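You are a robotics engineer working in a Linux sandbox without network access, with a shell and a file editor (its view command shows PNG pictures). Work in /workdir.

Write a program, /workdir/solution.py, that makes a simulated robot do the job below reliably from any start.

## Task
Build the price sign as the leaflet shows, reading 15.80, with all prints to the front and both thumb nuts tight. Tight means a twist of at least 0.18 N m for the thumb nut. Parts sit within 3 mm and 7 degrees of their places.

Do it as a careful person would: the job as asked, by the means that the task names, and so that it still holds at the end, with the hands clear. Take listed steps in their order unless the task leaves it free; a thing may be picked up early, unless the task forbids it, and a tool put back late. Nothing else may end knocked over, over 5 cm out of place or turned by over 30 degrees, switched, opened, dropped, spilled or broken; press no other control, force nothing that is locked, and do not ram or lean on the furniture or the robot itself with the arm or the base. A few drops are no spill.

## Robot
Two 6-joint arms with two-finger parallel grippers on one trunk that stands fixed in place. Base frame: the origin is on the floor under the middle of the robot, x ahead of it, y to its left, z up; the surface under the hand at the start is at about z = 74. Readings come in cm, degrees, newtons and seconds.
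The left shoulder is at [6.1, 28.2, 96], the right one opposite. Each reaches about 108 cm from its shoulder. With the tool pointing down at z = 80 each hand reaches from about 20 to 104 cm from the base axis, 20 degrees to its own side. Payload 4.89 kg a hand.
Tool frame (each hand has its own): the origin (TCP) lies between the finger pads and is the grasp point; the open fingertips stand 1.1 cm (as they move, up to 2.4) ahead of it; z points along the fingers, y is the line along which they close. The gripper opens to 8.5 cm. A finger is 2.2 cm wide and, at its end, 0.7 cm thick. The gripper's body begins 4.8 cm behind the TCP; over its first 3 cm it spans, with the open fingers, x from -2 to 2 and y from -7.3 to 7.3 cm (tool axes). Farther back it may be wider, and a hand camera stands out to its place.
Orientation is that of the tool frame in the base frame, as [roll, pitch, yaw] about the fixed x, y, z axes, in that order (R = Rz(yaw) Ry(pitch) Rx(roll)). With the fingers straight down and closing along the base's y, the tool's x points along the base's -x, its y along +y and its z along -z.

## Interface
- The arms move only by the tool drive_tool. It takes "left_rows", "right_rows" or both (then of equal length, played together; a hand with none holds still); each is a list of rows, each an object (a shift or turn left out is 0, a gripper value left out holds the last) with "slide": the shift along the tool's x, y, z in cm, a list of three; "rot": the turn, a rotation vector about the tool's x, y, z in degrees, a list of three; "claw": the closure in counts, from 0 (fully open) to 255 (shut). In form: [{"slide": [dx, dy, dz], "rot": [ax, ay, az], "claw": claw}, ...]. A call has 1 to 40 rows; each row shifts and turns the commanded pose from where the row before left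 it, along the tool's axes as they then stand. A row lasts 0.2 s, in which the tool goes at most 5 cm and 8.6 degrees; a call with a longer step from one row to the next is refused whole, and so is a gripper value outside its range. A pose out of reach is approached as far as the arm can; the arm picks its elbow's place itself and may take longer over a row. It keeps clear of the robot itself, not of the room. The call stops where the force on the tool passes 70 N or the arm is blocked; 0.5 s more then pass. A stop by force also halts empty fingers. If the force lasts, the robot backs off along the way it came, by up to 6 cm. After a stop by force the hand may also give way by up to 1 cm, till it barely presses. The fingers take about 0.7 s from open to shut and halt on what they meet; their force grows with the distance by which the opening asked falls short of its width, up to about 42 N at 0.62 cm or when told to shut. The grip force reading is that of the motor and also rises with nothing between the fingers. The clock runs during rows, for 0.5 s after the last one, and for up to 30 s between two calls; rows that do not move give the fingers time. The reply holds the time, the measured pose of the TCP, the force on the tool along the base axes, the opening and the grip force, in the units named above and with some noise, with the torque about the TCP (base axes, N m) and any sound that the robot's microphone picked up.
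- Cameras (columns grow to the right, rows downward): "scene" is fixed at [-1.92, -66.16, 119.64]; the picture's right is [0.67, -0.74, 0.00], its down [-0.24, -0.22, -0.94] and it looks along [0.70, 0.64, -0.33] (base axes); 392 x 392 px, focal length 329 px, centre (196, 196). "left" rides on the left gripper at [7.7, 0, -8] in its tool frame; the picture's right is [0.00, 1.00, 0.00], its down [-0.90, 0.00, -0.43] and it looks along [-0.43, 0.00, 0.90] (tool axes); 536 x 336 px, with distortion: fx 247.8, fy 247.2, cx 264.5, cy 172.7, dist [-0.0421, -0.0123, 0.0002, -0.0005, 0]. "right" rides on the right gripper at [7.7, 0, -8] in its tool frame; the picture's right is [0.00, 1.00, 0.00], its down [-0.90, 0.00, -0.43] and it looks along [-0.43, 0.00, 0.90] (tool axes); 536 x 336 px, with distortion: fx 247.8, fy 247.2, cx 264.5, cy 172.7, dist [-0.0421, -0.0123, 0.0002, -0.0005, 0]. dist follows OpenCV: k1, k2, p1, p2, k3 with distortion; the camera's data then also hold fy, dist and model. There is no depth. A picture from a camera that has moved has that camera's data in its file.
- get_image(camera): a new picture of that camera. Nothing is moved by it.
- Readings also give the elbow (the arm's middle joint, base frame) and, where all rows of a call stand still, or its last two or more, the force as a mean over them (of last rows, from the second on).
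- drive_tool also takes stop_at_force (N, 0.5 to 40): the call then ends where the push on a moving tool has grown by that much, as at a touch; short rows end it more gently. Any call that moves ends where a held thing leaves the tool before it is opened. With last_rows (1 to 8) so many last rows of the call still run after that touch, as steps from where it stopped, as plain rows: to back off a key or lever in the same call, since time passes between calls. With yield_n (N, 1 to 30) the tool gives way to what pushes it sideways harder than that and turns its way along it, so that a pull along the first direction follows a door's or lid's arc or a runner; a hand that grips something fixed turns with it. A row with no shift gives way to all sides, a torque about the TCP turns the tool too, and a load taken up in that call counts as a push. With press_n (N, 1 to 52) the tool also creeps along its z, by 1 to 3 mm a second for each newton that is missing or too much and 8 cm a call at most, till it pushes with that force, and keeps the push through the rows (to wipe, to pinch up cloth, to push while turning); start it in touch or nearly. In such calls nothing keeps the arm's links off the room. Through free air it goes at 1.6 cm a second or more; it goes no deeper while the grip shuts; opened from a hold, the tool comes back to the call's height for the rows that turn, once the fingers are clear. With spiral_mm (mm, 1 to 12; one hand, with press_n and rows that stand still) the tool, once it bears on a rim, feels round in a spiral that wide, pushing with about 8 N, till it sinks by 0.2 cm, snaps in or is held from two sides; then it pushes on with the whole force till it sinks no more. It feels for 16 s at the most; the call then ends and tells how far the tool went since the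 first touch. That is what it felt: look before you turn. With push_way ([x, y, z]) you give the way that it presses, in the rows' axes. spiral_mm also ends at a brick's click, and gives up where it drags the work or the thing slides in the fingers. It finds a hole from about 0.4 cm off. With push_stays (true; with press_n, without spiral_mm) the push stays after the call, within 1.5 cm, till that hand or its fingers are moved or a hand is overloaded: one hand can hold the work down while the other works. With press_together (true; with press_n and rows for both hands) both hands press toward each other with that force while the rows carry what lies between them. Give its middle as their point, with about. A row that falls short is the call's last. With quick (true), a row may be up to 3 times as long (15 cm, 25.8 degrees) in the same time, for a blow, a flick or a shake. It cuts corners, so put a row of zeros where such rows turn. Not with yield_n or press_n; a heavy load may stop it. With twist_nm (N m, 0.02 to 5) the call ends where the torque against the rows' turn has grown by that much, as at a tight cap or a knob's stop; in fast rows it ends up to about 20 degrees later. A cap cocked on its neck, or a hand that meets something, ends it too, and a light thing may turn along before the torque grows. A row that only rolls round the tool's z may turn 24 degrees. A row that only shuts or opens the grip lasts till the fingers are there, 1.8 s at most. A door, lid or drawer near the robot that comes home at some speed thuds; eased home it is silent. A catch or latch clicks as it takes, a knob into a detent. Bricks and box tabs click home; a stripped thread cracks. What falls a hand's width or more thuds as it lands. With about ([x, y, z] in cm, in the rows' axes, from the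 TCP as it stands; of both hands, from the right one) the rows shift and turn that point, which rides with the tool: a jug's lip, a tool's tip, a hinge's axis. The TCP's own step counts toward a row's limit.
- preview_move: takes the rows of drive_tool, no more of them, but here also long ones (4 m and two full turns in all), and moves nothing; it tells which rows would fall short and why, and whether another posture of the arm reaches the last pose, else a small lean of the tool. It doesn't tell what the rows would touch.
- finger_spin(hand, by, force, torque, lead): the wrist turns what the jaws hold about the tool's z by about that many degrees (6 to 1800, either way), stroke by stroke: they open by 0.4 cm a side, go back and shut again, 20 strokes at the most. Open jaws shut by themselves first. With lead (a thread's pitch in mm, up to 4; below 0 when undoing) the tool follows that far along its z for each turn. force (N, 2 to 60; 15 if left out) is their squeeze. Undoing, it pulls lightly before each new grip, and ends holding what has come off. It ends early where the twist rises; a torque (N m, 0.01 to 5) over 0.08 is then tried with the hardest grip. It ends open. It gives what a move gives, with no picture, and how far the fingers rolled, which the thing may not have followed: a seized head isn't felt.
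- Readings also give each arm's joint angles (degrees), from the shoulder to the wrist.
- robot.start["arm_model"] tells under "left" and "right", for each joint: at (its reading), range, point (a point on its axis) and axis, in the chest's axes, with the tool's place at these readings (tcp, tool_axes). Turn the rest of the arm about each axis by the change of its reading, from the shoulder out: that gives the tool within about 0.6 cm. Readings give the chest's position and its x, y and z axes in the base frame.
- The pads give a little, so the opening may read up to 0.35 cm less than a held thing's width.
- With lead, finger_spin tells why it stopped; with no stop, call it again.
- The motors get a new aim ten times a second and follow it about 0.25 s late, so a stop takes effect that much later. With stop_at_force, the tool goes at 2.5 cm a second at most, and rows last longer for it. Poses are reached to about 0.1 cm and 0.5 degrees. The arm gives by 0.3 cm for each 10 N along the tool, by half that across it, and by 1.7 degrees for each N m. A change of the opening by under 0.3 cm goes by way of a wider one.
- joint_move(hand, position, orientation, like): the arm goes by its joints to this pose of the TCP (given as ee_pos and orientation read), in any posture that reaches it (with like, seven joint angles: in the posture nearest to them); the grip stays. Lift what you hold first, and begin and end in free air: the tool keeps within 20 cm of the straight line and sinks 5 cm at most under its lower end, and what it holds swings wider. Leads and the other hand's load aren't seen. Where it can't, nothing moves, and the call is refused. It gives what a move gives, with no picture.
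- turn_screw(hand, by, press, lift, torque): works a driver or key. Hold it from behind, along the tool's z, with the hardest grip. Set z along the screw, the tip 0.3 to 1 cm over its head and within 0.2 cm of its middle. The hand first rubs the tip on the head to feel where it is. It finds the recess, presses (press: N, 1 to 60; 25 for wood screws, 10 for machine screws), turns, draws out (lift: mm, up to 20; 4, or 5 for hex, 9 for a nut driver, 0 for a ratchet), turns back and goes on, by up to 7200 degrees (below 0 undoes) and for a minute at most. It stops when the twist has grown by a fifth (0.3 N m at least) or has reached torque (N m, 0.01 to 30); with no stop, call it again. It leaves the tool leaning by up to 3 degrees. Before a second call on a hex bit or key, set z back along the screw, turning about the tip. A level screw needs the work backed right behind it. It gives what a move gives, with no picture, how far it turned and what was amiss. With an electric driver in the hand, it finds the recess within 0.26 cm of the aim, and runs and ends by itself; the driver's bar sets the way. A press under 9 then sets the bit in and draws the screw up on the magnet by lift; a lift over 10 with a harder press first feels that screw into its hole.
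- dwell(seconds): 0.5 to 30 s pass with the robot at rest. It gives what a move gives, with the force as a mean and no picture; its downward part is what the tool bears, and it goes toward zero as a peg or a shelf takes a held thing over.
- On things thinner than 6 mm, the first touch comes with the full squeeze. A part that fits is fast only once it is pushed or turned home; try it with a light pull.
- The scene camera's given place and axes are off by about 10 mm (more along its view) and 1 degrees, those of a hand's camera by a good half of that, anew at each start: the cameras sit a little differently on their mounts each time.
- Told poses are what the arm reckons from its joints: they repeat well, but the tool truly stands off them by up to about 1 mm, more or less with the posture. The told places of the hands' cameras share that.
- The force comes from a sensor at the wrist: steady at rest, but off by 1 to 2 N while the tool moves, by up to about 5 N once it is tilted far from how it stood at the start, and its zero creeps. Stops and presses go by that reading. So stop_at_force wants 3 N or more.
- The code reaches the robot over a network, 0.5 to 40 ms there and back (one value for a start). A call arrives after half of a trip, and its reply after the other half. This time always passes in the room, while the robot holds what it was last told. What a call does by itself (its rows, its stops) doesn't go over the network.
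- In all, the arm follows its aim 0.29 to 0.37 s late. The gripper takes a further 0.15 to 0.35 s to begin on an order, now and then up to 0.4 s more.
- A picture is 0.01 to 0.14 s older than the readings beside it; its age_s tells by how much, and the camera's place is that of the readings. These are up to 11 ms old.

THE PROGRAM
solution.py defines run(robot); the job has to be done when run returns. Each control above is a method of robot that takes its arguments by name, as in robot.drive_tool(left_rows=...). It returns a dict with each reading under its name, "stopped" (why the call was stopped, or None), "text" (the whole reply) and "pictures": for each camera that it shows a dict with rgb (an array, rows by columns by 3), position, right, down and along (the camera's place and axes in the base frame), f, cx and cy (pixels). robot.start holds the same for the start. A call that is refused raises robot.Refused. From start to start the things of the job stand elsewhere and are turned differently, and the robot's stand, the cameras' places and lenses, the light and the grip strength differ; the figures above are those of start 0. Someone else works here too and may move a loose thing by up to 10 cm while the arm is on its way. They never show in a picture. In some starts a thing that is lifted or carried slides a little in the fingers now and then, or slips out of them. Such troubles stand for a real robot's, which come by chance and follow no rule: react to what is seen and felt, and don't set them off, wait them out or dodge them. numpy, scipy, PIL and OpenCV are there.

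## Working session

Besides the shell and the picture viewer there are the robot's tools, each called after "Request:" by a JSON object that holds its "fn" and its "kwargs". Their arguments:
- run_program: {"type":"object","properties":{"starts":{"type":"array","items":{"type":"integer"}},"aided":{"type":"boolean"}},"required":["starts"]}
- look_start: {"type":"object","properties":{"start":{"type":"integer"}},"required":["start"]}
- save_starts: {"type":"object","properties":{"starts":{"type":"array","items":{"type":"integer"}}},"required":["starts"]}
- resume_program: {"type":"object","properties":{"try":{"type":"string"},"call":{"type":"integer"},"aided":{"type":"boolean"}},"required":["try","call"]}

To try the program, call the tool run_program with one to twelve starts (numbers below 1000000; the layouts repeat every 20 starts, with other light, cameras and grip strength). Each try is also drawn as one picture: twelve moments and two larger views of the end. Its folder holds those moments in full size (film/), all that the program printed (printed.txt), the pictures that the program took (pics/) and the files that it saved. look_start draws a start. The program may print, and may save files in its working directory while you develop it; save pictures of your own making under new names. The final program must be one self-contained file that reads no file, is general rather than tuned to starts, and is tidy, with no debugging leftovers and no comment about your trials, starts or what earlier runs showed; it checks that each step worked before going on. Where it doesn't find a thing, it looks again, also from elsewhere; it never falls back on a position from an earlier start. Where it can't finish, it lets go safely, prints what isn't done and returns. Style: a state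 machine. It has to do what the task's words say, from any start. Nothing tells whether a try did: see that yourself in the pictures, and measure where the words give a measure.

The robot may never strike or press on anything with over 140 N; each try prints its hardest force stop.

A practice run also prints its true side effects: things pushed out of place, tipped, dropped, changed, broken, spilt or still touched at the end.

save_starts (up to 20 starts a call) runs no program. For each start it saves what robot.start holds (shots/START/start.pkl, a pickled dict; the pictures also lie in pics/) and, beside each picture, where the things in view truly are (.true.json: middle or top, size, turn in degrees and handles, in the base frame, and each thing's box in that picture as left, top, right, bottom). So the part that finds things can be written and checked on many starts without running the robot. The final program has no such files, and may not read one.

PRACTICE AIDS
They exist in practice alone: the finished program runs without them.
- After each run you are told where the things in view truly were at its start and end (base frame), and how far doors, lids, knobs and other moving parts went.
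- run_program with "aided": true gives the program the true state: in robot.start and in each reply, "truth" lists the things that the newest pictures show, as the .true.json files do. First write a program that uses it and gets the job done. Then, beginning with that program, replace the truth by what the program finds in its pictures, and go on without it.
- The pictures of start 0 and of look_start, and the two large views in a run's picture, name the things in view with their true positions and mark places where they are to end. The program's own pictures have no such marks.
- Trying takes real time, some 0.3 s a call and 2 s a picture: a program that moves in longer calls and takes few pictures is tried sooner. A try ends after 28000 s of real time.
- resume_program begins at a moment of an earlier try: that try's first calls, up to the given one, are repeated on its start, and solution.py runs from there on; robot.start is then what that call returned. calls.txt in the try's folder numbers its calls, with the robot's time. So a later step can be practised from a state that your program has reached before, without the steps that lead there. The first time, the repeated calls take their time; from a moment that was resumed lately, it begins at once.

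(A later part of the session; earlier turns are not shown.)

```bash
cd /workdir && cp v/final_057.py solution.py && ls runs/061_start280 runs/061_start259 | head -100
```

```text
runs/061_start259:
calls.txt
film
film.png
log.pkl
notes.txt
pics
printed.txt
solution.py
state_carry_108.pkl
state_carry_1194.pkl
state_carry_1233.pkl
state_carry_1308.pkl
state_carry_135.pkl
state_carry_162.pkl
state_carry_189.pkl
state_carry_217.pkl
state_carry_282.pkl
state_carry_318.pkl
state_carry_346.pkl
state_carry_79.pkl
state_choose_1069.pkl
state_choose_1211.pkl
state_choose_1217.pkl
state_choose_122.pkl
state_choose_1293.pkl
state_choose_1351.pkl
state_choose_1414.pkl
state_choose_1477.pkl
state_choose_148.pkl
state_choose_1521.pkl
state_choose_1584.pkl
state_choose_1647.pkl
state_choose_1710.pkl
state_choose_176.pkl
state_choose_1773.pkl
state_choose_1836.pkl
state_choose_1899.pkl
state_choose_1954.pkl
state_choose_2017.pkl
state_choose_203.pkl
state_choose_296.pkl
state_choose_302.pkl
state_choose_333.pkl
state_choose_390.pkl
state_choose_454.pkl
state_choose_518.pkl
state_choose_582.pkl
state_choose_64.pkl
state_choose_646.pkl
state_choose_710.pkl
state_choose_764.pkl
state_choose_813.pkl
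state_choose_883.pkl
state_choose_95.pkl
state_choose_952.pkl
state_choose_999.pkl
state_examine_1030.pkl
state_examine_1040.pkl
state_examine_1050.pkl
state_examine_1100.pkl
state_examine_1110.pkl
state_examine_1142.pkl
state_examine_1171.pkl
state_examine_1319.pkl
state_examine_1329.pkl
state_examine_1339.pkl
state_examine_1349.pkl
state_examine_1382.pkl
state_examine_1392.pkl
state_examine_1402.pkl
state_examine_1412.pkl
state_examine_1445.pkl
state_examine_1455.pkl
state_examine_1465.pkl
state_examine_1475.pkl
state_examine_1508.pkl
state_examine_1518.pkl
state_examine_1552.pkl
state_examine_1562.pkl
state_examine_1572.pkl
state_examine_1582.pkl
state_examine_1615.pkl
state_examine_1625.pkl
state_examine_1635.pkl
state_examine_1645.pkl
state_examine_1678.pkl
state_examine_1688.pkl
state_examine_1698.pkl
state_examine_1708.pkl
state_examine_1741.pkl
state_examine_1751.pkl
state_examine_1761.pkl
state_examine_1771.pkl
state_examine_1804.pkl
state_examine_1814.pkl
state_examine_1824.pkl
state_examine_1834.pkl
state_examine_1867.pkl
state_examine_1877.pkl
```

```bash
cd /workdir && cat src/e_arm.py
```

```text
# ---------------------------------------------------------------- arms

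ROOM, TIGHT_ROOM = 1.5, 0.6
SAG = 2.0
SENSOR_LEVER = 0.14
TOUCH_TORQUE = 0.12
SWING_ORDERS = ((0.5, 0.5, 0.5, 0.5, 0.5, 0.5), (0.6, 0, 0, 0, 0, 0), (0, 1, 1, 1, 1, 1))
FELL_SHORT = 'it fell short'


class Trouble(Exception):
    """A step did not go as planned."""


def say(*words):
    print(*words, flush=True)


class Chain:
    """The joints of one arm."""

    def __init__(self, model, chest):
        self.used = [k for k, axis in enumerate(model['axis']) if any(axis)]
        self.rest, self.range = (np.array(model[key], float)[self.used] for key in ('at', 'range'))
        self.points = apply(chest, np.array(model['point'])[self.used])
        self.axes = np.array(model['axis'], float)[self.used] @ chest[:3, :3].T
        self.axes /= np.linalg.norm(self.axes, axis=1, keepdims=True)
        self.tool = chest @ frame(model['tcp'], Rotation.from_matrix(np.array(model['tool_axes']).T).as_matrix())
        self.range[:, 0] += 3
        self.range[:, 1] -= 3
        self.range[2, 0] += 9

    def forward(self, joints):
        turns = Rotation.from_rotvec(self.axes * np.radians(joints - self.rest)[:, None]).as_matrix()
        R, t = np.eye(3), np.zeros(3)
        points, axes = np.empty((6, 3)), np.empty((6, 3))
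        for k in range(6):
            points[k], axes[k] = R @ self.points[k] + t, R @ self.axes[k]
            R = R @ turns[k]
            t = points[k] - R @ self.points[k]
        return frame(t, R) @ self.tool, points, axes

    def solve(self, goal, joints):
        """The joints next to the given ones that reach the goal, and their places; None if there are none."""
        for _ in range(25):
            T, points, axes = self.forward(joints)
            error = np.r_[goal[:3, 3] - T[:3, 3], 20 * cv2.Rodrigues(goal[:3, :3] @ T[:3, :3].T)[0].ravel()]
            if np.abs(error).max() < 0.05:
                inside = (joints > self.range[:, 0]).all() and (joints < self.range[:, 1]).all()
                return (joints, points) if inside else None
            J = np.r_[np.cross(axes, T[:3, 3] - points).T, 20 * axes.T]
            step = np.degrees(np.linalg.solve(J.T @ J + 0.5 * np.eye(6), J.T @ error))
            joints = joints + step * min(1.0, 25 / np.abs(step).max())
        return None


def hand_balls(opening):
    """The hand, its camera and its wrist as balls (x, y, z, radius) in the tool frame."""
    tip, y = finger_tip(opening), opening / 2
    half = [(x, y + 0.35, tip - z, 0.38) for x in (-0.75, 0.75) for z in (0.38, 1.2, 2.1, 3.0)]
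    half += [(0, y + 0.6, tip - z, 0.85) for z in (1.6, 2.8)]
    half += [(x, y + 1.1, tip - 4.4, 1.1) for x in (-1, 1)]
    half += [(0, min(y + 2.8, 5.8), tip - 5.8, 1.6), (0, 5.2, -7.8, 2.0), (0, 2.8, -6.9, 2.0)]
    balls = half + [(x, -y, z, r) for x, y, z, r in half]
    balls += [(0, 0, -z, 4.1) for z in (11.7, 14.5, 17.5, 20.5)]
    return np.array(balls + [(0, 0, -6.9, 2.0), (8.1, 0, -9.0, 2.4), (5, 0, -11, 1.6)])


def bounds(solids):
    """The lowest and the highest corner of a box round the solids."""
    signs = np.array([(x, y, z) for x in (-1, 1) for y in (-1, 1) for z in (-1, 1)])
    corners = np.vstack([apply(s.pose, signs * s.half) for s in solids])
    return corners.min(0), corners.max(0)


def body_balls(body, sag=0.0):
    """A body as small balls, lengthened downward by sag."""
    low, high = bounds(body.solids)
    low[2] -= sag
    grid = np.meshgrid(*(np.linspace(a + 0.15, b - 0.15, max(2, int((b - a) / 1.2) + 1)) for a, b in zip(low, high)))
    points = apply(body.pose, np.stack(grid, -1).reshape(-1, 3))
    return np.c_[points, np.full(len(points), 0.15)]


class Obstacles:
    """Boxes to keep clear of, and the table."""

    def __init__(self, bodies, floor):
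        boxes = [(b.pose @ b.solids[0].pose, *bounds([s.moved(inv(b.solids[0].pose)) for s in b.solids]))
                 for b in bodies]
        frames = np.array([inv(T @ frame((low + high) / 2)) for T, low, high in boxes]).reshape(-1, 4, 4)
        self.turns, self.shifts = frames[:, :3, :3].transpose(0, 2, 1), frames[:, None, :3, 3]
        self.halves = np.array([(high - low) / 2 for _, low, high in boxes]).reshape(-1, 1, 3)
        self.floor = floor

    def distances(self, points):
        outside = np.abs(points.reshape(-1, 3) @ self.turns + self.shifts) - self.halves
        distance = np.linalg.norm(np.maximum(outside, 0), axis=2) + np.minimum(outside.max(2), 0)
        return distance.min(0, initial=99.0).reshape(points.shape[:-1])

    def clearance(self, balls):
        return (self.distances(balls[:, :3]) - balls[:, 3]).min()

    def clearances(self, poses, balls):
        """The least distance of the balls from the boxes and the floor, for each of the poses."""
        points = balls[:, :3] @ poses[:, :3, :3].transpose(0, 2, 1) + poses[:, None, :3, 3]
        return (np.minimum(self.distances(points), points[..., 2] - self.floor) - balls[:, 3]).min(1)

    def height(self, balls, cruise):
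        return (balls[:, 2] - balls[:, 3]).min() - max(self.floor, TABLE_HEIGHT + cruise)


def pieces(bodies):
    """Each solid of the bodies as a body of its own."""
    return [Body([s], body.pose) for body in bodies for s in body.solids]


def between(A, B, count):
    """count poses from A to B, without A."""
    spin = Rotation.from_matrix(A[:3, :3].T @ B[:3, :3]).as_rotvec()
    return [frame(A[:3, 3] + (B[:3, 3] - A[:3, 3]) * k / count,
                  A[:3, :3] @ Rotation.from_rotvec(spin * k / count).as_matrix()) for k in range(1, count + 1)]


def line(A, B, stride=3.5, swing=8.0):
    distance, angle = gap(A, B)
    return between(A, B, max(1, int(np.ceil(max(distance / stride, angle / swing) - 1e-6))))


def rows_through(start, poses):
    """The rows through the poses, and where they end. Rows count in hundredths; each makes up for the one before."""
    rows = []
    for T in poses:
        step = frame_step(inv(start) @ T)
        slide, rot = step[:3].round(2), np.degrees(step[3:]).round(2)
        rows.append({'slide': slide.tolist(), 'rot': rot.tolist()})
        start = start @ step_frame(np.r_[slide, np.radians(rot)])
    return rows, start


def heading(T):
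    """The turn of a hand about the vertical; 0 has its camera toward the robot."""
    return float(np.degrees(np.arctan2(-T[0, 1], T[1, 1])))


def sweep(A, B, about):
    """Poses from A to B on a straight line, turning by the given angle about the vertical."""
    lean = frame(rot=(turn('z', -about) @ B)[:3, :3], pos=B[:3, 3])
    distance, angle = gap(A, lean)
    count = max(1, int(np.ceil(max(distance / 3.5, (angle + abs(about)) / 8.0))))
    return [frame(T[:3, 3], turn('z', about * (k + 1) / count)[:3, :3] @ T[:3, :3])
            for k, T in enumerate(between(A, lean, count))]


class Arm:
    """One arm with its hand and camera."""

    def __init__(self, robot, side):
        self.robot, self.side = robot, side
        start = robot.start
        self.chain = Chain(start['arm_model'][side], frame(start['chest position'], np.array(start['chest axes']).T))
        self.read(start)
        self.aim = self.pose
        self.load, self.held_width = None, 0.0
        picture = robot.get_image(camera=side)['pictures'][side]
        axes = Rotation.from_matrix(np.column_stack([picture[k] for k in ('right', 'down', 'along')])).as_matrix()
        self.camera = Camera(picture, inv(self.pose) @ frame(picture['position'], axes))

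    def read(self, reply):
        def value(name):
            return np.array(reply[f'{self.side}_{name}'], float)

        self.pose = frame(value('ee_pos'), Rotation.from_euler('xyz', value('orientation'), degrees=True).as_matrix())
        self.opening, self.force = float(value('opening')), value('ft_force')
        self.squeeze, self.text = float(value('gripper_force')), reply['text']  # dev
        self.torque = value('torque') + np.cross(SENSOR_LEVER * self.pose[:3, 2], self.force)
        self.joints = value('joint angles')[self.chain.used]
        self.stopped = reply['stopped']

    def look(self):
        rgb = self.robot.get_image(camera=self.side)['pictures'][self.side]['rgb']
        masks = finger_solids(self.opening)
        if self.load is not None:
            masks += [Solid('unknown', self.load.pose @ s.pose, s.half + 0.1, s.is_round) for s in self.load.solids]
        return View(self.camera, rgb, self.pose, masks)

    def drive(self, rows, **options):
        self.read(self.robot.drive_tool(**{f'{self.side}_rows': rows}, **options))
        if self.stopped:
            self.aim = self.pose
        if self.lost_load:
            raise Trouble('the part slipped out of the fingers')

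    @property
    def lost_load(self):
        return self.load is not None and self.opening < self.held_width / 2

    def follow(self, path, **options):
        """Go through the poses, one a row. False if something stopped the arm."""
        for first in range(0, len(path), 40):
            rows, self.aim = rows_through(self.aim, path[first:first + 40])
            self.drive(rows, **options)
            if self.stopped:
                return False
            distance, angle = gap(self.aim, self.pose)
            if distance > 1.0 or angle > 3.0:
                self.aim, self.stopped = self.pose, FELL_SHORT
                return False
        return True

    def slide(self, goal, stride=3.5, **options):
        return self.follow(line(self.aim, goal, stride), **options)

    def feel(self, goal, force=6.0, stride=0.1):
        """Creep to the goal. False if the hand met something on the way."""
        return self.slide(goal, stride, stop_at_force=force)

    def probe(self, goal):
        """Creep to the goal by short calls. A touch at one end of a long part turns it in the fingers with hardly
        any force, but shows in the torque at the wrist. False if the part met something."""
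        free = self.torque
        return all(self.feel(T) and abs((self.torque - free) @ self.pose[:3, 1]) < TOUCH_TORQUE
                   for T in line(self.aim, goal, 0.3))

    def rise(self, height, stride=1.5):
        """Go straight up, also from a touch."""
        self.insist(self.slide(shift(z=height) @ self.aim, stride, stop_at_force=30))

    def settle(self, goal, point=(0, 0, 0), within=0.03):
        """Work against the joints' friction till the point (tool frame) is at its goal, seen from above."""
        for attempt in range(8):
            miss = apply(goal, point) - apply(self.pose, point)
            spin = Rotation.from_matrix(goal[:3, :3] @ self.pose[:3, :3].T).as_rotvec()
            square = np.degrees(np.abs(spin)).max() < 0.25 + 0.03 * attempt
            if square and np.hypot(*miss[:2]) < within * (1 + 0.1 * attempt) and abs(miss[2]) < 0.12:
                break
            gain = 1.0 if np.linalg.norm(miss) > 0.15 else 0.7
            centre = frame(apply(self.aim, point))
            nudge = step_frame(np.r_[gain * miss, (0.0 if square else gain) * spin])
            self.insist(self.slide(centre @ nudge @ inv(centre) @ self.aim, 1.0))

    def open(self, width, wait=0):
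        self.drive([{'claw': int(np.clip(round((8.53 - width) / 0.0334), 0, 255))}] + [{}] * wait)

    def shut(self):
        self.drive([{'claw': 255}])

    def balls(self, T, joint_places, opening=None, load=None):
        """The arm as balls. The forearm's end gets a wider berth where it comes down among the things."""
        balls = hand_balls(self.opening if opening is None else opening)
        if load is not None:
            balls = np.vstack([balls, load])
        elbow, wrist, cross = joint_places[2:5]
        links = [(*(wrist + (elbow - wrist) * k / 5), 5.0 if k < 5 else 7.5) for k in range(1, 6)]
        links += [(*wrist, np.interp(wrist[2] - TABLE_HEIGHT, (17, 21), (9, 5)))]
        links += [(*p, 4.8) for p in (cross, (cross + wrist) / 2, apply(T, (0, 0, -24.2)))]
        return np.vstack([np.c_[apply(T, balls[:, :3]), balls[:, 3]], links])

    def reach(self, goal):
        """The joints and their places at the goal; None if it is out of reach."""
        joints = self.joints.copy()
        bearing = np.degrees(np.arctan2(*(goal[:2, 3] - self.chain.points[0, :2])[::-1]))
        pan = bearing * self.chain.axes[0, 2]
        roll = wrap(pan - heading(goal) * self.chain.axes[0, 2])
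        joints[[0, 1, 2, 3, 4, 5]] = pan, 15, 90, 105, 90, np.clip(roll, -150, 150)
        for extra in (0, -360, 360):
            found = self.chain.solve(goal, joints + [0, 0, 0, 0, 0, extra])
            if found is not None or abs(roll) < 130:
                break
        return found

    def room(self, path, obstacles, joints, enough=-99.0, opening=None, cruise=0.0):
        """The least clearance along the path, and the joints at its end; (-99, None) if it can't be followed.
        With an opening, it is that of an empty hand."""
        load = None if self.load is None or opening is not None else body_balls(self.load, SAG)
        least = 99.0
        for T in path:
            found = self.chain.solve(T, joints)
            if found is None and gap(T, self.aim)[0] < 4:
                found = self.joints, self.chain.forward(self.joints)[1]
            if found is None:
                return -99.0, None
            joints = found[0]
            balls = self.balls(T, found[1], opening, load)
            least = min(least, obstacles.clearance(balls), obstacles.height(balls, cruise) + 1.0)
            if least < enough:
                break
        return least, joints

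    def can_pinch(self, tool, opening, obstacles, room):
        """Whether the open hand has that much room to go in to the pose, and can rise from there."""
        there = self.reach(tool)
        return there is not None and self.reach(shift(z=6) @ tool) is not None and \
            self.room([tool, tool @ shift(z=-6)], obstacles, there[0], opening=opening)[0] > room

    def can_follow(self, path):
        """Whether the robot finds the path in reach and clear of its own body."""
        poses = [path[k] for k in np.unique(np.linspace(0, len(path) - 1, 40).round().astype(int))]
        return 'short' not in self.robot.preview_move(**{f'{self.side}_rows': rows_through(self.aim, poses)[0]})['text']

    def route(self, goal, obstacles, then=(), margin=ROOM):
        """A free path to the goal, from which the arm can go on through the poses in then; None if there is none."""
        paths = chain(islice(self.arches(goal, obstacles, margin), 3), islice(self.swings(goal, obstacles, margin), 3))
        return next((path for path in paths if self.can_follow(path + list(then))), None)

    def arches(self, goal, obstacles, margin):
        """The free paths to the goal that go up, across (round things, if need be) and down."""
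        there = self.reach(goal)
        if there is None or max(lean_of(self.aim), lean_of(goal)) > 78:
            return
        start = self.aim
        about = wrap(heading(goal) - heading(start))
        wanted = ((there[0][0] - self.joints[0]) - (there[0][5] - self.joints[5])) * self.chain.axes[0, 2]
        about += 360 * round((wanted - about) / 360)
        first = min(margin, self.room([start], obstacles, self.joints)[0] - 0.15)
        last = min(margin, self.room([goal], obstacles, there[0])[0] - 0.15)
        if last < 0:
            return
        span = goal[:2, 3] - start[:2, 3]
        aside = np.array([-span[1], span[0]]) / max(np.linalg.norm(span), 1e-6)
        lowest = min(start[2, 3], goal[2, 3])
        cruise = 0 if np.linalg.norm(span) < 2 else 9 if self.load is None else 2.5
        options = [(rise, cap, bow) for rise in (0, 3, 6, 9, 12, 16, 20, 25, 31) for cap in (99, 9, 3)
                   for bow in (0, -7, 7, -14, 14) if cap == 99 or cap < rise]
        for rise, cap, bow in sorted(options, key=lambda o: o[0] + 1.5 * abs(o[2]) + 6 * (o[1] < 99)):
            high, over = (shift(z=np.clip(lowest + rise - T[2, 3], 0, cap)) @ T for T in (start, goal))
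            across = sweep(high, over, about)
            if bow or cap < 99:
                half = (len(across) + 1) // 2
                middle = shift(*(aside * bow), max(0, lowest + rise - across[half - 1][2, 3])) @ across[half - 1]
                part = about * half / len(across)
                across = sweep(high, middle, part) + sweep(middle, over, about - part)
            legs = [(line(start, high), first, 0), (across, margin, cruise), (line(over, goal), last, 0)]
            joints, path, previous = self.joints, [], start
            for leg, enough, height in legs:
                fine = [T for A, B in zip([previous] + leg, leg) for T in line(A, B, 1.8, 8.5)]
                least, joints = self.room(fine, obstacles, joints, enough, cruise=height)
                if joints is None or least < enough:
                    break
                if max(gap(previous, leg[-1])) > 1e-3:
                    path += leg + [leg[-1]]
                previous = leg[-1]
            else:
                yield path or [goal]

    def posture(self, goal):
        """The joints for a pose in which the tool may point any way; None if there are none."""
        pan = np.degrees(np.arctan2(*(goal[:2, 3] - self.chain.points[0, :2])[::-1])) * self.chain.axes[0, 2]
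        tries = (self.chain.solve(goal, np.array([pan, 15, 95, bend, 90, roll]))
                 for bend in (110, 30, 190) for roll in (0, -90, 90, -160, 160))
        return next((found[0] for found in tries if found is not None and abs(found[0][4] - 90) < 55), None)

    def swings(self, goal, obstacles, margin):
        """For a hand that leans far: the free paths by evenly turning joints to the goal, or to above it and down."""
        here = self.chain.solve(self.aim, self.joints)
        if here is None or max(lean_of(self.aim), lean_of(goal)) < 35:
            return
        enough = min(margin, self.room([self.aim], obstacles, self.joints)[0] - 0.15)
        for rise, shares in product((0, 10, 22), SWING_ORDERS):
            there = self.posture(shift(z=rise) @ goal)
            if there is not None:
                via = here[0] + (there - here[0]) * shares
                turns = [joints for A, B in ((here[0], via), (via, there))
                         for joints in np.linspace(A, B, int(np.abs(B - A).sum() / 8) + 2)[1:]]
                poses = [self.chain.forward(joints)[0] for joints in turns] + [goal]
                path = [T for A, B in zip([self.aim] + poses, poses) for T in line(A, B)]
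                third, later = len(path) // 3, max(enough, 0.3)
                least, joints = self.room(path[:third], obstacles, self.joints, enough)
                if least >= enough and self.room(path[third:], obstacles, joints, later)[0] >= later:
                    yield path

    def get_clear(self, obstacles):
        """If the arm stands close to something, take it a short way to where it has more room."""
        here, options = self.room([self.aim], obstacles, self.joints)[0], []
        for way in ((0, 0, 8), (0, 8, 0), (0, -8, 0), (-8, 0, 0), (8, 0, 0)) if here < ROOM else ():
            path = line(self.aim, shift(*way) @ self.aim, 1.5)
            least, joints = self.room(path, obstacles, self.joints)
            if least > here - 0.15:
                options.append((self.room(path[-1:], obstacles, joints)[0], path))
        room, path = max(options, key=lambda option: option[0], default=(here, None))
        if room > here + 1:
            self.follow(path, stop_at_force=15)

    def back_off(self, distance):
        self.insist(self.slide(self.aim @ shift(z=-distance), 1.0, stop_at_force=30))

    def travel(self, goal, obstacles, *others):
        """Go to the goal or, if there is no free way to it, to one of the others."""
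        for margin, T in product((ROOM, TIGHT_ROOM), (goal, *others)):
            path = self.route(T, obstacles, margin=margin)
            if path is not None:
                return self.insist(self.follow(path) or gap(self.pose, T)[0] < 2.5)
        raise Trouble(f'the {self.side} arm has no free way to {np.round(goal[:3, 3], 1)}')

    def insist(self, arrived):
        if not arrived:
            raise Trouble(f'the {self.side} arm was stopped: {self.stopped}')

    def facing(self, target, yaw, distance, lean=0.0, above=8.0):
        """The tool pose from which the camera sees the target at that distance, a little above the picture's middle."""
        R = turn('z', yaw) @ turn('y', lean) @ DOWN
        ray = np.array([0, -np.sin(np.radians(above)), np.cos(np.radians(above))])
        return frame(np.asarray(target) - apply(R @ self.camera.mount, ray * distance), R[:3, :3])
```

```bash
cd /workdir && cat src/m_job.py | sed -n 1,420p
```

```text
# ---------------------------------------------------------------- the job

class Handling:
    """How a kind of part is handled. grip: height of the grasp point over its foot; width: its size between
    the fingers; seat: height of its place over the table. Over that place, it first meets the sign at entry,
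    and has gone in once it is below slack. beside: the way to a bare spot as high as the place."""

    def __init__(self, grip, width, seat, entry, slack, beside=None):
        self.grip, self.width, self.seat, self.entry, self.slack, self.beside = grip, width, seat, entry, slack, beside
        self.hover = max(entry, PLATE + TILE_HEIGHT - seat) + SAG + 1.7


HANDLING = {'tile': Handling(7.0, 0.8, PLATE, 1.2, 0.6, (0, 2.2)), 'post': Handling(14.5, 2.0, PLATE, 2.8, 1.8, (0, 3)),
            'bar': Handling(2.6, 1.8, 8.8, 11.2, 3.0), 'board': Handling(7.2, 0.4, 10.2, 9.8, 3.0),
            'rail': Handling(2.55, 2.4, 17.6, 2.4, 1.0), 'nut': Handling(2.7, 2.56, 18.8, 1.2, 0.85, (3, 0)),
            'star': Handling(8.0, 0.4, 18.8, 1.4, 0.65, (3.5, 0))}
STEPS = [(name, x) for name, x in POCKETS.items()] + \
        [('post', -POST_X), ('post', POST_X), ('bar', 0), ('board', 0), ('rail', 0),
         ('nut', -POST_X), ('nut', POST_X), ('star', 0)]
HOMES = {'left': planar(31, 38, 112, 0) @ DOWN, 'right': planar(33, -48, 112, 0) @ DOWN}
SURVEY = {'left': ((43, 29, 12), (72, 29, 0), (56, 6, 12)), 'right': ((43, -33, 12), (72, -31, 0), (71, -6, 0))}
UNKNOWN_HEIGHT = TABLE_HEIGHT + 26
NUDGES = ((0, 0.14), (0, -0.14), (0.17, 0), (-0.17, 0))
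PROBED_TO = {'bar': 0.25, 'board': 0.25, 'rail': 1.6}
POSE_DOUBT = spread(0.03, 0.03, 0.03, 0.06, 0.06, 0.06)
MOUNT_DOUBT = spread(0.6, 0.6, 0.6, 1.5, 1.5, 1.5)
LEEWAY = {'star': 0.2}
GROOVED = ('bar', 'board')
SLOT_STEPS = step_grid((1.5, 31), STILL, STILL, STILL, STILL, STILL)
SEAT_STEPS = step_grid(STILL, STILL, (1.4, 15), (6, 7), (4, 5), STILL)
ASKEW_STEPS = step_grid((0.3, 3), STILL, (0.6, 5), (4, 3), (21, 15), STILL)
MOST_SETBACKS = 12
MOST_PINCHES = 12
MOST_DOUBTS = 4
MOST_OFFERS = 5
MOST_REFITS = 8
MEETING_SPOTS, MEETING_HEIGHT = [(x, y) for x in (48, 56, 64) for y in (-10, 0, 10)], TABLE_HEIGHT + 27
HELD_STEPS = step_grid((0.6, 7), (0.4, 5), (0.3, 3), (8, 5), STILL, (3, 5))
NUT_TWIST = 0.26
OVERTRAVEL = 0.8


class Grip:
    """A way to hold a part: the arm, the tool's pose in the part's frame, and the turn of the part in its seat."""

    def __init__(self, arm, flip, lean, height, seat_yaw):
        self.arm, self.seat_yaw, self.key = arm, seat_yaw, (arm.side, flip, lean, seat_yaw)
        self.hold = planar(0, 0, height, flip) @ turn('y', lean) @ DOWN
        self.room, self.score = -99.0, -99.0


def taken(views):
    """Those of the pictures that could be taken."""
    return [view for view in views if view is not None]


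class Job:
    """A state machine: each state is a method that returns the name of the next."""

    def __init__(self, robot):
        self.robot, self.scene = robot, Scene()
        self.arms = {side: Arm(robot, side) for side in ('left', 'right')}
        self.state, self.arm = 'survey', self.other(self.surveyor('left'))
        self.floor = UNKNOWN_HEIGHT
        self.base, self.calibrated, self.overview, self.rounds = None, False, [], 0
        self.unread, self.lost, self.resume, self.refound = [], None, None, None
        self.fitted, self.unconfirmed, self.shaken, self.refits = {}, [], False, 0
        self.setbacks, self.doubts, self.failed_grips, self.barred = 0, 0, [], []
        self.part, self.grip, self.side_view = None, None, None
        self.leads, self.false_leads, self.oriented = [], [], False
        self.pinch, self.pinched, self.giver, self.offers = None, [], None, 0

    def advance(self):
        try:
            self.state = getattr(self, self.state)()
        except (Trouble, self.robot.Refused, ValueError) as trouble:
            if isinstance(trouble, ValueError): note('VALUEERROR', __import__('traceback').format_exc())
            self.state = self.setback(trouble)

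    def setback(self, trouble):
        """The state in which to go on after something went wrong."""
        self.count(trouble)
        if self.state in ('give_up', 'finish'):
            return 'end'
        if self.setbacks > MOST_SETBACKS:
            return 'give_up'
        if self.giver is not None and self.arm.load is not None:
            return 'part_hands'
        if self.arm.lost_load:
            return 'recover'
        if self.arm.load is not None:
            return 'set_down' if self.pinch else 'put_back'
        if self.part is not None:
            return 'withdraw'
        return 'search' if self.lost else 'read' if self.unread else 'choose' if self.fitted else 'survey'

    def count(self, trouble):
        say(f'{self.state}: {trouble}')
        note('SETBACK', self.state, trouble)
        self.setbacks += 1

    # ------------------------------------------------------------ helpers

    @property
    def step(self):
        """The number of the first step that is not done."""
        return min(set(range(len(STEPS) + 1)) - set(self.fitted))

    @property
    def how(self):
        return HANDLING[self.part.kind]

    @property
    def both_arms(self):
        return self.arm, self.other(self.arm)

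    def obstacles(self, arm, *skip):
        idle = [Body([box('unknown', (-5, 10.5), both(16), (-40, 2.5))], home)
                for side, home in HOMES.items() if side != arm.side]
        bodies = self.scene.things + self.scene.walls() + (self.scene.hand or idle)
        return Obstacles([body for body in bodies if body not in skip], self.floor)

    def other(self, arm):
        return self.arms['left' if arm.side == 'right' else 'right']

    def use(self, arm):
        """Send the other arm home and go on with this one."""
        if self.arm is not arm:
            self.go_home(self.arm)
        self.arm = arm

    def handicap(self, arm):
        """What speaks against an arm: that it had no way to a viewpoint, or that its camera is overexposed."""
        return 2.0 * self.barred.count(arm) + 1.8 * arm.camera.dazzled

    def arms_for(self, y):
        """Both arms; first the one against which less speaks, else that on this side of the table."""
        return sorted(self.both_arms, key=lambda arm: (self.handicap(arm), -y * HOMES[arm.side][1, 3]))

    def go_home(self, arm):
        if gap(arm.pose, HOMES[arm.side])[0] > 3:
            arm.travel(HOMES[arm.side], self.obstacles(arm))

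    def stand_up(self):
        """Raise the empty hand, and bring it upright if it leans far."""
        arm = self.arm
        arm.slide(shift(z=np.clip(TABLE_HEIGHT + 32 - arm.aim[2, 3], 0, 8)) @ arm.aim, 1.5, stop_at_force=30)
        arm.get_clear(self.obstacles(arm))
        if lean_of(arm.aim) > 35:
            spot = np.clip(arm.aim[:3, 3], (42, -35, max(TABLE_HEIGHT + 30, self.floor + 5)), (65, 35, np.inf))
            arm.travel(frame(spot) @ DOWN, self.obstacles(arm), shift(x=15) @ HOMES[arm.side], HOMES[arm.side])

    def peek(self, target, yaw, distances, leans, turns=(0,)):
        """A picture of the target from the first viewpoint that the arm can get to; None if there is none."""
        arm, obstacles = self.arm, self.obstacles(self.arm)
        inward = -np.sign(HOMES[arm.side][1, 3])
        choices = [(i + 1.5 * j + abs(more) / 15 + aside / 5, distance, lean, more, aside)
                   for i, distance in enumerate(distances) for j, lean in enumerate(leans)
                   for more in turns for aside in (0, 5, 10)]
        for _, distance, lean, more, aside in sorted(choices):
            path = arm.route(shift(y=inward * aside) @ arm.facing(target, yaw + more, distance, lean), obstacles)
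            if path is not None:
                arm.follow(path)
                arm.insist(arm.stopped in (None, FELL_SHORT))
                return arm.look()
        return None

    def study(self, *viewpoints):
        view = self.peek(*viewpoints)
        if view is None:
            self.barred.append(self.arm)
            raise Trouble(f'the {self.arm.side} arm has no free way to a viewpoint')
        return view

    def wide_views(self, spot):
        return taken(self.peek((spot[0] + dx, spot[1] + dy, TABLE_HEIGHT), yaw, (38, 43, 34, 49, 54), (lean, lean - 12),
                               (0, 20, -20)) for dx, dy, yaw, lean in ((-3, -9, -10, 0), (3, 9, 10, 15)))

    def surveyor(self, side):
        """The arm that looks over that side of the table."""
        return min(self.arms.values(), key=lambda arm: (arm.camera.dazzled, arm.side != side))

    def look_over(self):
        """Pictures of the whole table from both hands; each round takes them from elsewhere."""
        back, yaw = ((0, 0), (5, 20), (3, -20))[self.rounds % 3]
        self.rounds, self.overview = self.rounds + 1, []
        for side, spots in SURVEY.items():
            self.use(self.surveyor(side))
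            arm, views = self.arm, []
            for x, y, lean in spots:
                y *= 1.0 if arm.side == side else 0.6
                path = arm.route(planar(x - back, y, 109, yaw) @ turn('y', lean) @ DOWN, self.obstacles(arm))
                if path is not None:
                    arm.follow(path)
                    arm.insist(arm.stopped in (None, FELL_SHORT))
                views.append(arm.look())
            if not arm.camera.balanced:
                arm.camera.balance(views, PALETTE[TABLE] / table_colour(views))
            self.overview += views

    def seek(self, thing, then):
        if thing is self.part and (thing.astray or thing.kind not in PATCHES):
            thing.astray = True
            raise Trouble(f'the {thing.name} is not where it was')
        self.count(f'the {thing.name} is not where it was')
        self.lost, self.resume = thing, then
        return 'search' if self.setbacks <= MOST_SETBACKS else 'give_up'

    def seat(self, yaw, dx=0.0, dy=0.0):
        return self.base.pose @ planar(STEPS[self.step][1] + dx, dy, self.how.seat, yaw)

    def over(self, place, height):
        """The tool's pose that has the held part at that height over a place."""
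        return shift(z=height) @ place @ inv(self.arm.load.pose)

    def lower(self, place, entry, clear=0.0):
        """Feel the held part down to a place, slowly from over the entry on, or from the height clear if that is more;
        gives the height at which it stops. Between the posts it stops just short, for a push would spread them."""
        arm, foot, height = self.arm, self.arm.load.pose[:3, 3], max(entry + SAG, clear)
        start = self.over(place, height)
        if start[2, 3] > arm.aim[2, 3]:
            arm.rise(start[2, 3] - arm.aim[2, 3], 0.7)
        if arm.slide(start, 1.0, stop_at_force=8):
            arm.settle(start, foot, 0.05)
            level, kind = shift(z=-height) @ arm.aim, self.part.kind
            probed = kind in PROBED_TO and place[2, 3] > TABLE_HEIGHT + RACK_RIM
            if not probed or (arm.probe(shift(z=PROBED_TO[kind]) @ level) and kind not in GROOVED):
                arm.feel(shift(z=-OVERTRAVEL) @ level)
        note('stopped', str(arm.stopped)[:20], arm.force, arm.torque, brief(inv(place) @ arm.pose @ arm.load.pose))
        return apply(arm.pose, foot)[2] - place[2, 3]

    def gauge(self, height):
        """Touch the held part, which stopped at that height, down beside its place to learn how far it has slid
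        in the fingers."""
        (dx, dy), entry = self.how.beside, self.how.entry
        spot = self.seat(self.grip.seat_yaw, -dx if STEPS[self.step][1] > 0 else dx, dy)
        slid = self.lower(spot, entry, height + entry + 0.3)
        note('SLID', slid)
        if slid > 3.9:
            raise Trouble(f'the {self.part.name} meets something on its way down')
        self.arm.load.pose = self.arm.load.pose @ shift(z=-slid)
        return slid

    def let_go(self, pose, carrier):
        """Open the fingers, at first only so far that they catch the part if it rocks, and rise.
        The star may tip in its pocket, so they close in on it once more without a squeeze."""
        part, arm, width = self.part, self.arm, self.arm.held_width
        part.pose, part.carrier, arm.load = pose, carrier, None
        self.scene.things.append(part)
        for play in (0.35, 0.15, 0.5) if part.kind == 'star' else (0.35,):
            arm.open(width + play, wait=4)
        arm.open(width + (PINCH_GAP if self.pinch else 1.4))
        if self.pinch or lean_of(arm.pose) > 30:
            arm.back_off(6.0)
        elif part.kind != 'nut' or carrier is not self.base:
            arm.rise(part.height - self.how.grip + 5.0)

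    def grips(self, arm):
        """The ways for the arm to hold the part, best first."""
        part, how, options = self.part, self.how, []
        now, later = self.obstacles(arm, part), self.obstacles(arm, part, *self.scene.hand)
        seat_yaws = {'post': (180 * (STEPS[self.step][1] > 0),), 'bar': (0, 180), 'rail': (0, 180), 'nut': (0, 180)}

        def ease(T, obstacles, rise, wanted):
            there = arm.reach(T)
            if there is None or arm.reach(shift(z=rise) @ T) is None:
                return -99.0, -99.0
            joints = there[0]
            room = arm.room([T], obstacles, joints, opening=how.width + 1.4)[0]
            return room, min(room, wanted) - 0.002 * abs(joints[5]) - 0.01 * max(0, 60 - joints[2])

        flips = (180, 0, 90, 270, 45, 135, 225, 315) if part.kind == 'nut' else (180, 0)
        leans = (0,) if part.kind in ('bar', 'rail', 'nut') else (0, -8, 8, -15, 15, -22, 22)
        for flip, lean, yaw in product(flips, leans, seat_yaws.get(part.kind, (0,))):
            grip = Grip(arm, flip, lean, how.grip, yaw - flip * (part.kind == 'nut'))
            here, first = ease(part.pose @ grip.hold, now, 8, 1.8)
            there, second = ease(self.seat(grip.seat_yaw) @ grip.hold, later, how.hover + 2, 1.0)
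            grip.room = min(here, there)
            grip.score = first + second - 0.03 * abs(lean) - 1.5 * self.failed_grips.count(grip.key)
            options.append(grip)
        return sorted(options, key=lambda grip: -grip.score)

    def best_arm(self):
        def fitness(arm):
            across = max(0.0, -np.sign(HOMES[arm.side][1, 3]) * self.part.pose[1, 3])
            return self.grips(arm)[0].score - 0.04 * across + 0.1 * (arm is self.arm) - self.handicap(arm)

        return max(self.arms.values(), key=fitness)

    def near_seat(self, reach):
        return np.linalg.norm(self.part.pose[:2, 3] - self.seat(0)[:2, 3]) < reach

    # ------------------------------------------------------------ states: getting to know the table

    def survey(self):
        scene = self.scene
        scene.things, self.floor = [], UNKNOWN_HEIGHT
        self.look_over()
        scene.front_edge, scene.left_edge = table_edges(self.overview)
        if self.calibrated:
            return 'inventory'
        for kind in ('base', 'leaflet'):
            scene.discover(kind, scene.map(self.overview), 0.8)
        if not scene.every('base'):
            raise Trouble('the base was not found')
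        self.base = scene.every('base')[0]
        Fit(self.overview, {self.base: ON_TABLE}, mount=MOUNT_DOUBT / 2)
        scene.discover('post rack', scene.map(self.overview), 0.8)
        note('edge', scene.front_edge, scene.left_edge, *[f'{t.kind[:5]} {max(m[0] for m in t.matches):.2f}' for t in scene.things if not t.carrier])
        return 'calibrate'

    def calibrate(self):
        """Learn how each camera sits on its hand, from close pictures of the base."""
        scene, base, views = self.scene, self.base, []
        self.floor = TABLE_HEIGHT + (10 if scene.every('post rack') and scene.every('leaflet') else 20)
        for arm in self.both_arms:
            self.use(arm)
            views += taken(self.peek(apply(base.pose, (0, 0, 2)), yaw, (24, 28, 32, 37), (lean, lean - 10))
                           for yaw, lean in ((-80, 15), (0, -12), (0, 25), (80, 15)))
        mounts = [arm.camera.mount for arm in self.arms.values()]
        Fit(views, {base: ON_TABLE}, scene.around(base), mount=MOUNT_DOUBT, reaches=(16, 10, 6, 3), spacing=7)
        note('label', *[label_shown(views, T) for T in (base.pose, base.pose @ turn('z', 180))])
        base.pose = max((base.pose, base.pose @ turn('z', 180)), key=lambda pose: label_shown(views, pose))
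        fit = Fit(views, {base: spread(1, 1, 0.1, 0.05, 0.05, 2)}, scene.around(base), mount=MOUNT_DOUBT,
                  slip=POSE_DOUBT, reaches=(3, 2))
        note('base', brief(base.pose), *[fit.support(base, v) for v in views])
        good = [v.camera for v in views if fit.support(base, v) > 0.6]
        if any(good.count(arm.camera) < 3 for arm in self.arms.values()):
            for arm, mount in zip(self.arms.values(), mounts):
                arm.camera.mount = mount
            raise Trouble('the close pictures of the base do not agree')
        self.calibrated = True
        return 'inventory'

    def inventory(self):
        scene = self.scene
        scene.things, strictness = [self.base], max(0.7, 1 - 0.1 * self.setbacks)
        scene.discover('leaflet', scene.map(self.overview))
        area = scene.map(self.overview)
        for kind in scene.missing():
            scene.discover(kind, area, strictness)
        note('found', scene.missing(), *[f'{t.kind[:5]} {max(m[0] for m in t.matches):.2f}' for t in scene.things[1:] if not t.carrier])
        check(self, 'inventory')
        if set(scene.missing()) - ({'leaflet'} if self.setbacks > 1 else set()):
            raise Trouble('not found: ' + ', '.join(scene.missing()))
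        self.floor = TABLE_HEIGHT
        self.unread = [t for kind in ('tile rack', 'star rack', 'board rack') for t in scene.every(kind)]
        return 'read'

    def read(self):
        """Read the prints in one rack, which also tells which side is the front."""
        scene, rack = self.scene, self.unread[0]
        self.use(self.arms_for(rack.pose[1, 3])[0])
        yaw = yaw_of(rack.pose) + 90 + (0, 12, -12)[self.setbacks % 3]
        view = self.study(apply(rack.pose, (0, 0, 4)), yaw, (24, 28), (-22, -12, 0), (0, 15, -15, 30, -30))
        support = scene.refine(rack, [view], 1.6)
        if support < SURE:
            return self.seek(rack, 'read')
        parts = scene.riders(rack)
        names = [read_front(view, part) for part in parts]
        note('read', rack.kind, support, names)
        if not any(names):
            scene.move(rack, rack.pose @ turn('z', 180))
        if not all(names):
            raise Trouble(f'the prints in the {rack.name} were not read')
        for part, name in zip(parts, names):
            part.label(name)
            part.print = print_on(view, part)
        self.unread, self.barred = self.unread[1:], []
        absent = {name for name, _ in STEPS} - {t.name for t in scene.things}
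        if absent and not self.unread:
            self.unread = scene.every('tile rack')
            raise Trouble('no tile reads ' + ', '.join(sorted(absent)))
        if self.unread:
            return 'read'
        self.setbacks = 0
        return 'choose'

    def search(self):
        """Find a thing that has been moved: from above its old place, else from all over the table."""
        scene, thing = self.scene, self.lost
        x, y = thing.pose[:2, 3]
        yaws = (0,) if thing.kind == 'nut' else yaw_of(thing.pose) + np.arange(-75, 76, 3)
        views = self.wide_views((x, y))
        found = bool(views) and scene.locate(thing, Map(views, (x - 32, x + 32), (y - 32, y + 32)), yaws, 0.9, 13.0)
        note('search', thing.kind, found, [(round(m[0], 2), brief(m[2])[[0, 1, 5]]) for m in thing.matches], error(self, thing))
        if not found and self.arm.load is None:
            self.look_over()
            found = scene.locate(thing, scene.map(self.overview), yaws, 0.85)
        if not found:
            self.resume = 'read' if self.unread else 'choose'
            if self.part is thing or (self.part and self.part.carrier is thing and self.setbacks > 3):
                self.part.astray, self.lost = True, None
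            raise Trouble(f'the {thing.name} was not found')
        if self.resume == 'choose' and self.part and self.setbacks > 1:
            self.part.astray |= np.linalg.norm(thing.pose[:2, 3] - (x, y)) < 1
        self.lost, self.refound = None, thing
        return self.resume

    # ------------------------------------------------------------ states: one part after the other

    def choose(self):
        if self.step == len(STEPS):
            return 'finish'
        if self.lost is not None:
            return 'search'
        name, x = STEPS[self.step]
        if self.part is None and self.shaken and self.refits < MOST_REFITS:
            return 'inspect'
        if self.part is None:
            spot = apply(self.base.pose, (x, 0, 0))
            waiting = [t for t in self.scene.things if t.name == name and not t.placed]
            self.part = min(waiting, key=lambda t: np.linalg.norm(t.pose[:3, 3] - spot))
        if self.giver is not None:
            return 'hand_over'
        if self.part.astray:
            return 'recover'
        self.use(self.best_arm())
```

```bash
cd /workdir && cat src/m_job.py | sed -n 420,650p
```

```text
        self.use(self.best_arm())
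        return 'find'

    def find(self):
        """Look at the part from the side."""
        part = self.part
        yaw = 0 if part.root.kind == 'nut' else wrap(yaw_of(part.root.pose) + 90, 180)
        self.side_view = self.study(apply(part.pose, (0, 0, 0.6 * part.height)), yaw, (20, 24, 28, 34), (0, -10),
                                    (0, 25, -25, 50, -50))
        support = self.scene.refine(part.root, [self.side_view], 1.2)
        note('found', self.arm.side, support, error(self, part))
        return 'approach' if support > SURE else self.seek(part.root, 'choose')

    def approach(self):
        """Bring the open fingers over the part, and measure it from there."""
        scene, part, arm, how = self.scene, self.part, self.arm, self.how
        arm.open(how.width + 2.4)
        rise = part.height - how.grip + (7.5 if part.kind in ('bar', 'rail') else 4.0)
        for self.grip in self.grips(arm)[:6]:
            path = arm.route(shift(z=rise) @ part.pose @ self.grip.hold, self.obstacles(arm))
            if path is not None and self.grip.room > 0.1:
                break
            self.failed_grips.append(self.grip.key)
        else:
            part.astray |= self.setbacks > 1
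            raise Trouble(f'the {arm.side} hand has no free way to the {part.name}')
        arm.insist(arm.follow(path))
        view = arm.look()
        check(self, 'above')
        body, views = scene.whole(part.root), [self.side_view, view]
        fit = Fit(views, {body: spread(1, 1, 0.05, 0.1, 0.1, 3)}, scene.around(part.root), slip=POSE_DOUBT,
                  reaches=(5, 3, 2.5))
        supports = [fit.support(body, v) for v in views]
        if (supports[1] if part.astray else min(supports)) < 0.35:
            note('above', *supports)
            return self.seek(part.root, 'choose')
        told = view.tool @ inv(view.slip) @ inv(view.tool) @ body.pose
        scene.move(part.root, planar(*told[:3, 3], yaw_of(told)))
        note('above', self.grip.key, self.grip.room, *supports, error(self, part))
        if part.carrier not in (None, self.base):
            scene.align(views, part.carrier)
            support, miss = scene.measure(part, views, SLOT_STEPS, spread(0.5, 0.03, 0.03, 0.1, 0.1, 0.3))
            note('own', support, brief(miss))
            if support < 0.3 and self.setbacks:
                part.astray = True
                return self.seek(part, 'choose')
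            if abs(miss[0, 3]) > 0.25 and part.kind != 'post':
                part.pose = part.pose @ shift(miss[0, 3])
        if part.kind == 'nut' and part.carrier is self.base:
            return 'tighten'
        angle = groove_turn(views, part) if part.kind == 'post' else 0
        if angle:
            part.pose = part.pose @ turn('z', angle)
            self.count('the groove of the post faces another way')
            return 'approach' if self.setbacks <= MOST_SETBACKS else 'give_up'
        return 'grasp'

    def grasp(self):
        part, arm, how = self.part, self.arm, self.how
        goal = planar(*part.pose[:3, 3], yaw_of(part.pose)) @ self.grip.hold
        arm.open(how.width + (3.0 if part.carrier is self.base else 1.4))
        arm.insist(arm.slide(shift(z=1.5) @ goal, 1.0, stop_at_force=8) and arm.feel(goal, 8, 0.3))
        arm.settle(goal, within=0.08)
        arm.shut()
        if not how.width - 0.3 < arm.opening < how.width + 0.3:
            raise Trouble(f'the fingers did not close on the {part.name}')
        note('gripped', arm.opening, arm.squeeze, arm.force)
        if part.home is None and not part.astray:
            part.home = part.carrier, inv(part.root.pose) @ part.pose if part.carrier else part.pose
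        part.astray = False
        self.scene.things.remove(part)
        arm.load = Body(part.solids, frame((inv(arm.pose) @ part.pose)[:3, 3] * (1, 0, 1), self.grip.hold[:3, :3].T))
        arm.held_width = how.width
        if self.giver is not None:
            return 'part_hands'
        depth = how.entry + 1.5 if self.near_seat(1.5) else 4.0 if part.kind == 'post' else 3.0
        arm.insist(arm.slide(shift(z=depth) @ arm.aim, 0.5, stop_at_force=12))
        look(self, 'lifted')
        return 'carry'

    def carry(self):
        """Bring the part over its place and see that the base is still there; a broad part would hide it."""
        arm, obstacles = self.arm, self.obstacles(self.arm)
        near = np.sign(apply(inv(self.base.pose), arm.chain.points[0])[1])
        asides = (7 * near, -7 * near, 0) if self.part.kind in ('bar', 'rail') else (0,)
        for margin, aside in product((ROOM, TIGHT_ROOM), asides):
            path = arm.route(self.over(self.seat(self.grip.seat_yaw, 0, aside), self.how.hover), obstacles, (), margin)
            if path is not None:
                break
        else:
            raise Trouble(f'the {arm.side} arm has no free way to the sign')
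        arm.insist(arm.follow(path))
        found = self.scene.confirm(self.base, arm.look())
        check(self, 'carried')
        note('base', float(found), error(self, self.base))
        if not found and self.refound is not self.base:
            return self.seek(self.base, 'carry')
        if aside:
            arm.insist(arm.slide(self.over(self.seat(self.grip.seat_yaw), self.how.hover), 2.0))
        return 'insert'

    def insert(self):
        """Feel the part down into its place. If it stops early, see whether it only hangs lower in the fingers;
        if one end caught on a post, move it away from that; else try a little to each side."""
        part, how, arm = self.part, self.how, self.arm
        nudges, dx, dy, stride, free = list(NUDGES), 0.0, 0.0, 0.0, arm.torque
        for _ in range(7):
            place = self.seat(self.grip.seat_yaw, dx, dy)
            height = self.lower(place, how.entry)
            if height > how.slack and how.beside and height - self.gauge(height) < how.slack:
                height = self.lower(place, how.entry)
            look(self, 'inserted')
            if height < 0.15 - OVERTRAVEL:
                raise Trouble(f'nothing bears the {part.name}')
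            if height < how.slack:
                self.let_go(self.seat(self.grip.seat_yaw), self.base)
                return 'tighten' if part.kind == 'nut' else 'verify'
            tipping = (arm.torque - free) @ self.base.pose[:3, 1]
            note('tipping', tipping)
            if part.kind in GROOVED and abs(tipping) > 0.7 * TOUCH_TORQUE:
                stride = -stride / 2 if stride * tipping < 0 else stride or 0.14 * np.sign(tipping)
                dx += stride
            elif nudges:
                dx, dy = nudges.pop(0)
            else:
                break
        raise Trouble(f'the {part.name} does not go in')

    def tighten(self):
        """Spin the nut down, then make sure by a slow turn that it holds the twist."""
        arm, how = self.arm, self.how
        goal = shift(z=0.5) @ self.part.pose @ self.grip.hold
        arm.open(how.width + 1.4)
        arm.insist(arm.feel(goal, 12, 0.3))
        arm.settle(goal, within=0.06)
        for calls in range(7):
            arm.read(self.robot.finger_spin(hand=arm.side, by=1800, force=15, torque=0.35, lead=1.0))
            arm.aim = arm.pose
            note('spin', arm.text.split('\n')[-3:], brief(arm.pose))
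            if arm.stopped or calls > 1:
                arm.shut()
                if arm.opening < how.width - 0.5:
                    raise Trouble('the nut is not on its stud')
                before = heading(arm.pose)
                arm.follow(between(arm.aim, arm.aim @ turn('z', 30), 30), twist_nm=NUT_TWIST)
                tight = 'torque grew' in (arm.stopped or '')
                note('check', arm.opening, str(arm.stopped)[:150], before - heading(arm.pose))
                arm.open(how.width + 1.4)
                if tight:
                    arm.rise(4.0)
                    return 'verify'
        raise Trouble('the nut does not get tight')

    def verify(self):
        """Measure from above and from the side how the part sits in the sign."""
        scene, part = self.scene, self.part
        target, yaw = apply(part.pose, (0, 0, 0.5 * part.height)), wrap(yaw_of(self.base.pose) + 90, 180)
        views = taken([self.arm.look(), self.peek(target, yaw, (24, 28, 33), (-22, -10), (0, 20, -20, 40, -40))])
        check(self, 'verify')
        scene.align(views, self.base)
        share, miss = scene.measure(part, views, SEAT_STEPS, spread(0.15, 0.1, 0.5, 2, 1.5, 1))
        middle = np.array([0, 0, part.height / 2])
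        offset = np.abs(apply(miss, middle) - middle).max()
        leans = [scene.post_lean(post, views) for post in scene.every('post') if part.kind in GROOVED]
        angle = gap(miss, np.eye(4))[1] + (part.kind == 'post' and groove_turn(views, part) or 0)
        note('verify', share, brief(miss), np.array(leans), error(self, part))
        if share < 0.35 or offset > LEEWAY.get(part.kind, 0.25) or angle > 6 or np.abs(leans).max(initial=0) > 0.2:
            note('VERIFY FAILED')
            self.doubts += 1
            if self.doubts <= MOST_DOUBTS:
                part.astray = share < 0.35 or offset > 1.0
                part.pose = part.pose @ miss if part.astray else self.seat(self.grip.seat_yaw, 0.8 * sum(leans))
                raise Trouble(f'the {part.name} does not sit right')
            self.unconfirmed.append(part.name)
        self.fitted[self.step], part.placed, self.part = part, True, None
        self.shaken |= self.step == len(POCKETS)
        self.setbacks, self.doubts, self.refound = 0, 0, None
        self.failed_grips, self.barred, self.false_leads, self.pinched = [], [], [], []
        return 'choose'

    def inspect(self):
        """After the last tile and after a fall, see whether a fitted part has been knocked askew;
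        such a part is fitted anew."""
        scene, yaw, self.shaken = self.scene, wrap(yaw_of(self.base.pose) + 90, 180), False
        views = taken(self.peek(apply(self.base.pose, (0, 0, 6)), yaw + more, (28, 32, 37), (-22, -10), (0, 15, -15))
                      for more in (-25, 25))
        scene.align(views, self.base)
        for step, part in list(self.fitted.items()) if len(views) > 1 else ():
            share, miss = scene.measure(part, views, ASKEW_STEPS, spread(0.3, 0.1, 0.3, 2, 4, 1))
            note('inspect', part.name, share, brief(miss), error(self, part))
            if share < 0.2 or (share > 0.35 and tilt_of(miss) > 4):
                say(f'inspect: the {part.name} is askew')
                part.placed, part.astray, self.refits = False, share < 0.2 or abs(miss[0, 2]) > 0.1, self.refits + 1
                part.pose = part.pose @ miss if part.astray else part.pose
                del self.fitted[step]
        return 'choose'

    # ------------------------------------------------------------ states: putting things right

    def withdraw(self):
        """Open the empty fingers and rise, to begin the step anew."""
        arm = self.arm
        if self.grip is not None:
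            self.failed_grips.append(self.grip.key)
        arm.open(max(arm.opening + 0.6, self.how.width + 1.4))
        self.stand_up()
        return 'choose'

    def put_back(self):
        """Set the part down, so that it can be measured and taken afresh."""
        scene, part, arm = self.scene, self.part, self.arm
        if self.setbacks > 2:
            self.failed_grips.append(self.grip.key)
        arm.rise(np.clip(TABLE_HEIGHT + 36 - arm.aim[2, 3], 0, 3), 0.7)
        if part.kind == 'post' or part.home is None:
            carrier, place = None, scene.free_places(part, shift(z=TABLE_HEIGHT), arm.pose @ arm.load.pose)[0]
        else:
            carrier, place = part.home
        hover = self.how.hover if part.kind == 'tile' else 5.5
        arm.travel(self.over(place if carrier is None else carrier.pose @ place, hover), self.obstacles(arm))
        if carrier is not None:
            scene.confirm(carrier, arm.look())
            place = carrier.pose @ place
        self.lower(place, 0.0 if carrier is None else RACK_RIM - RACK_FLOOR)
        self.let_go(place, carrier)
        return 'choose'
```

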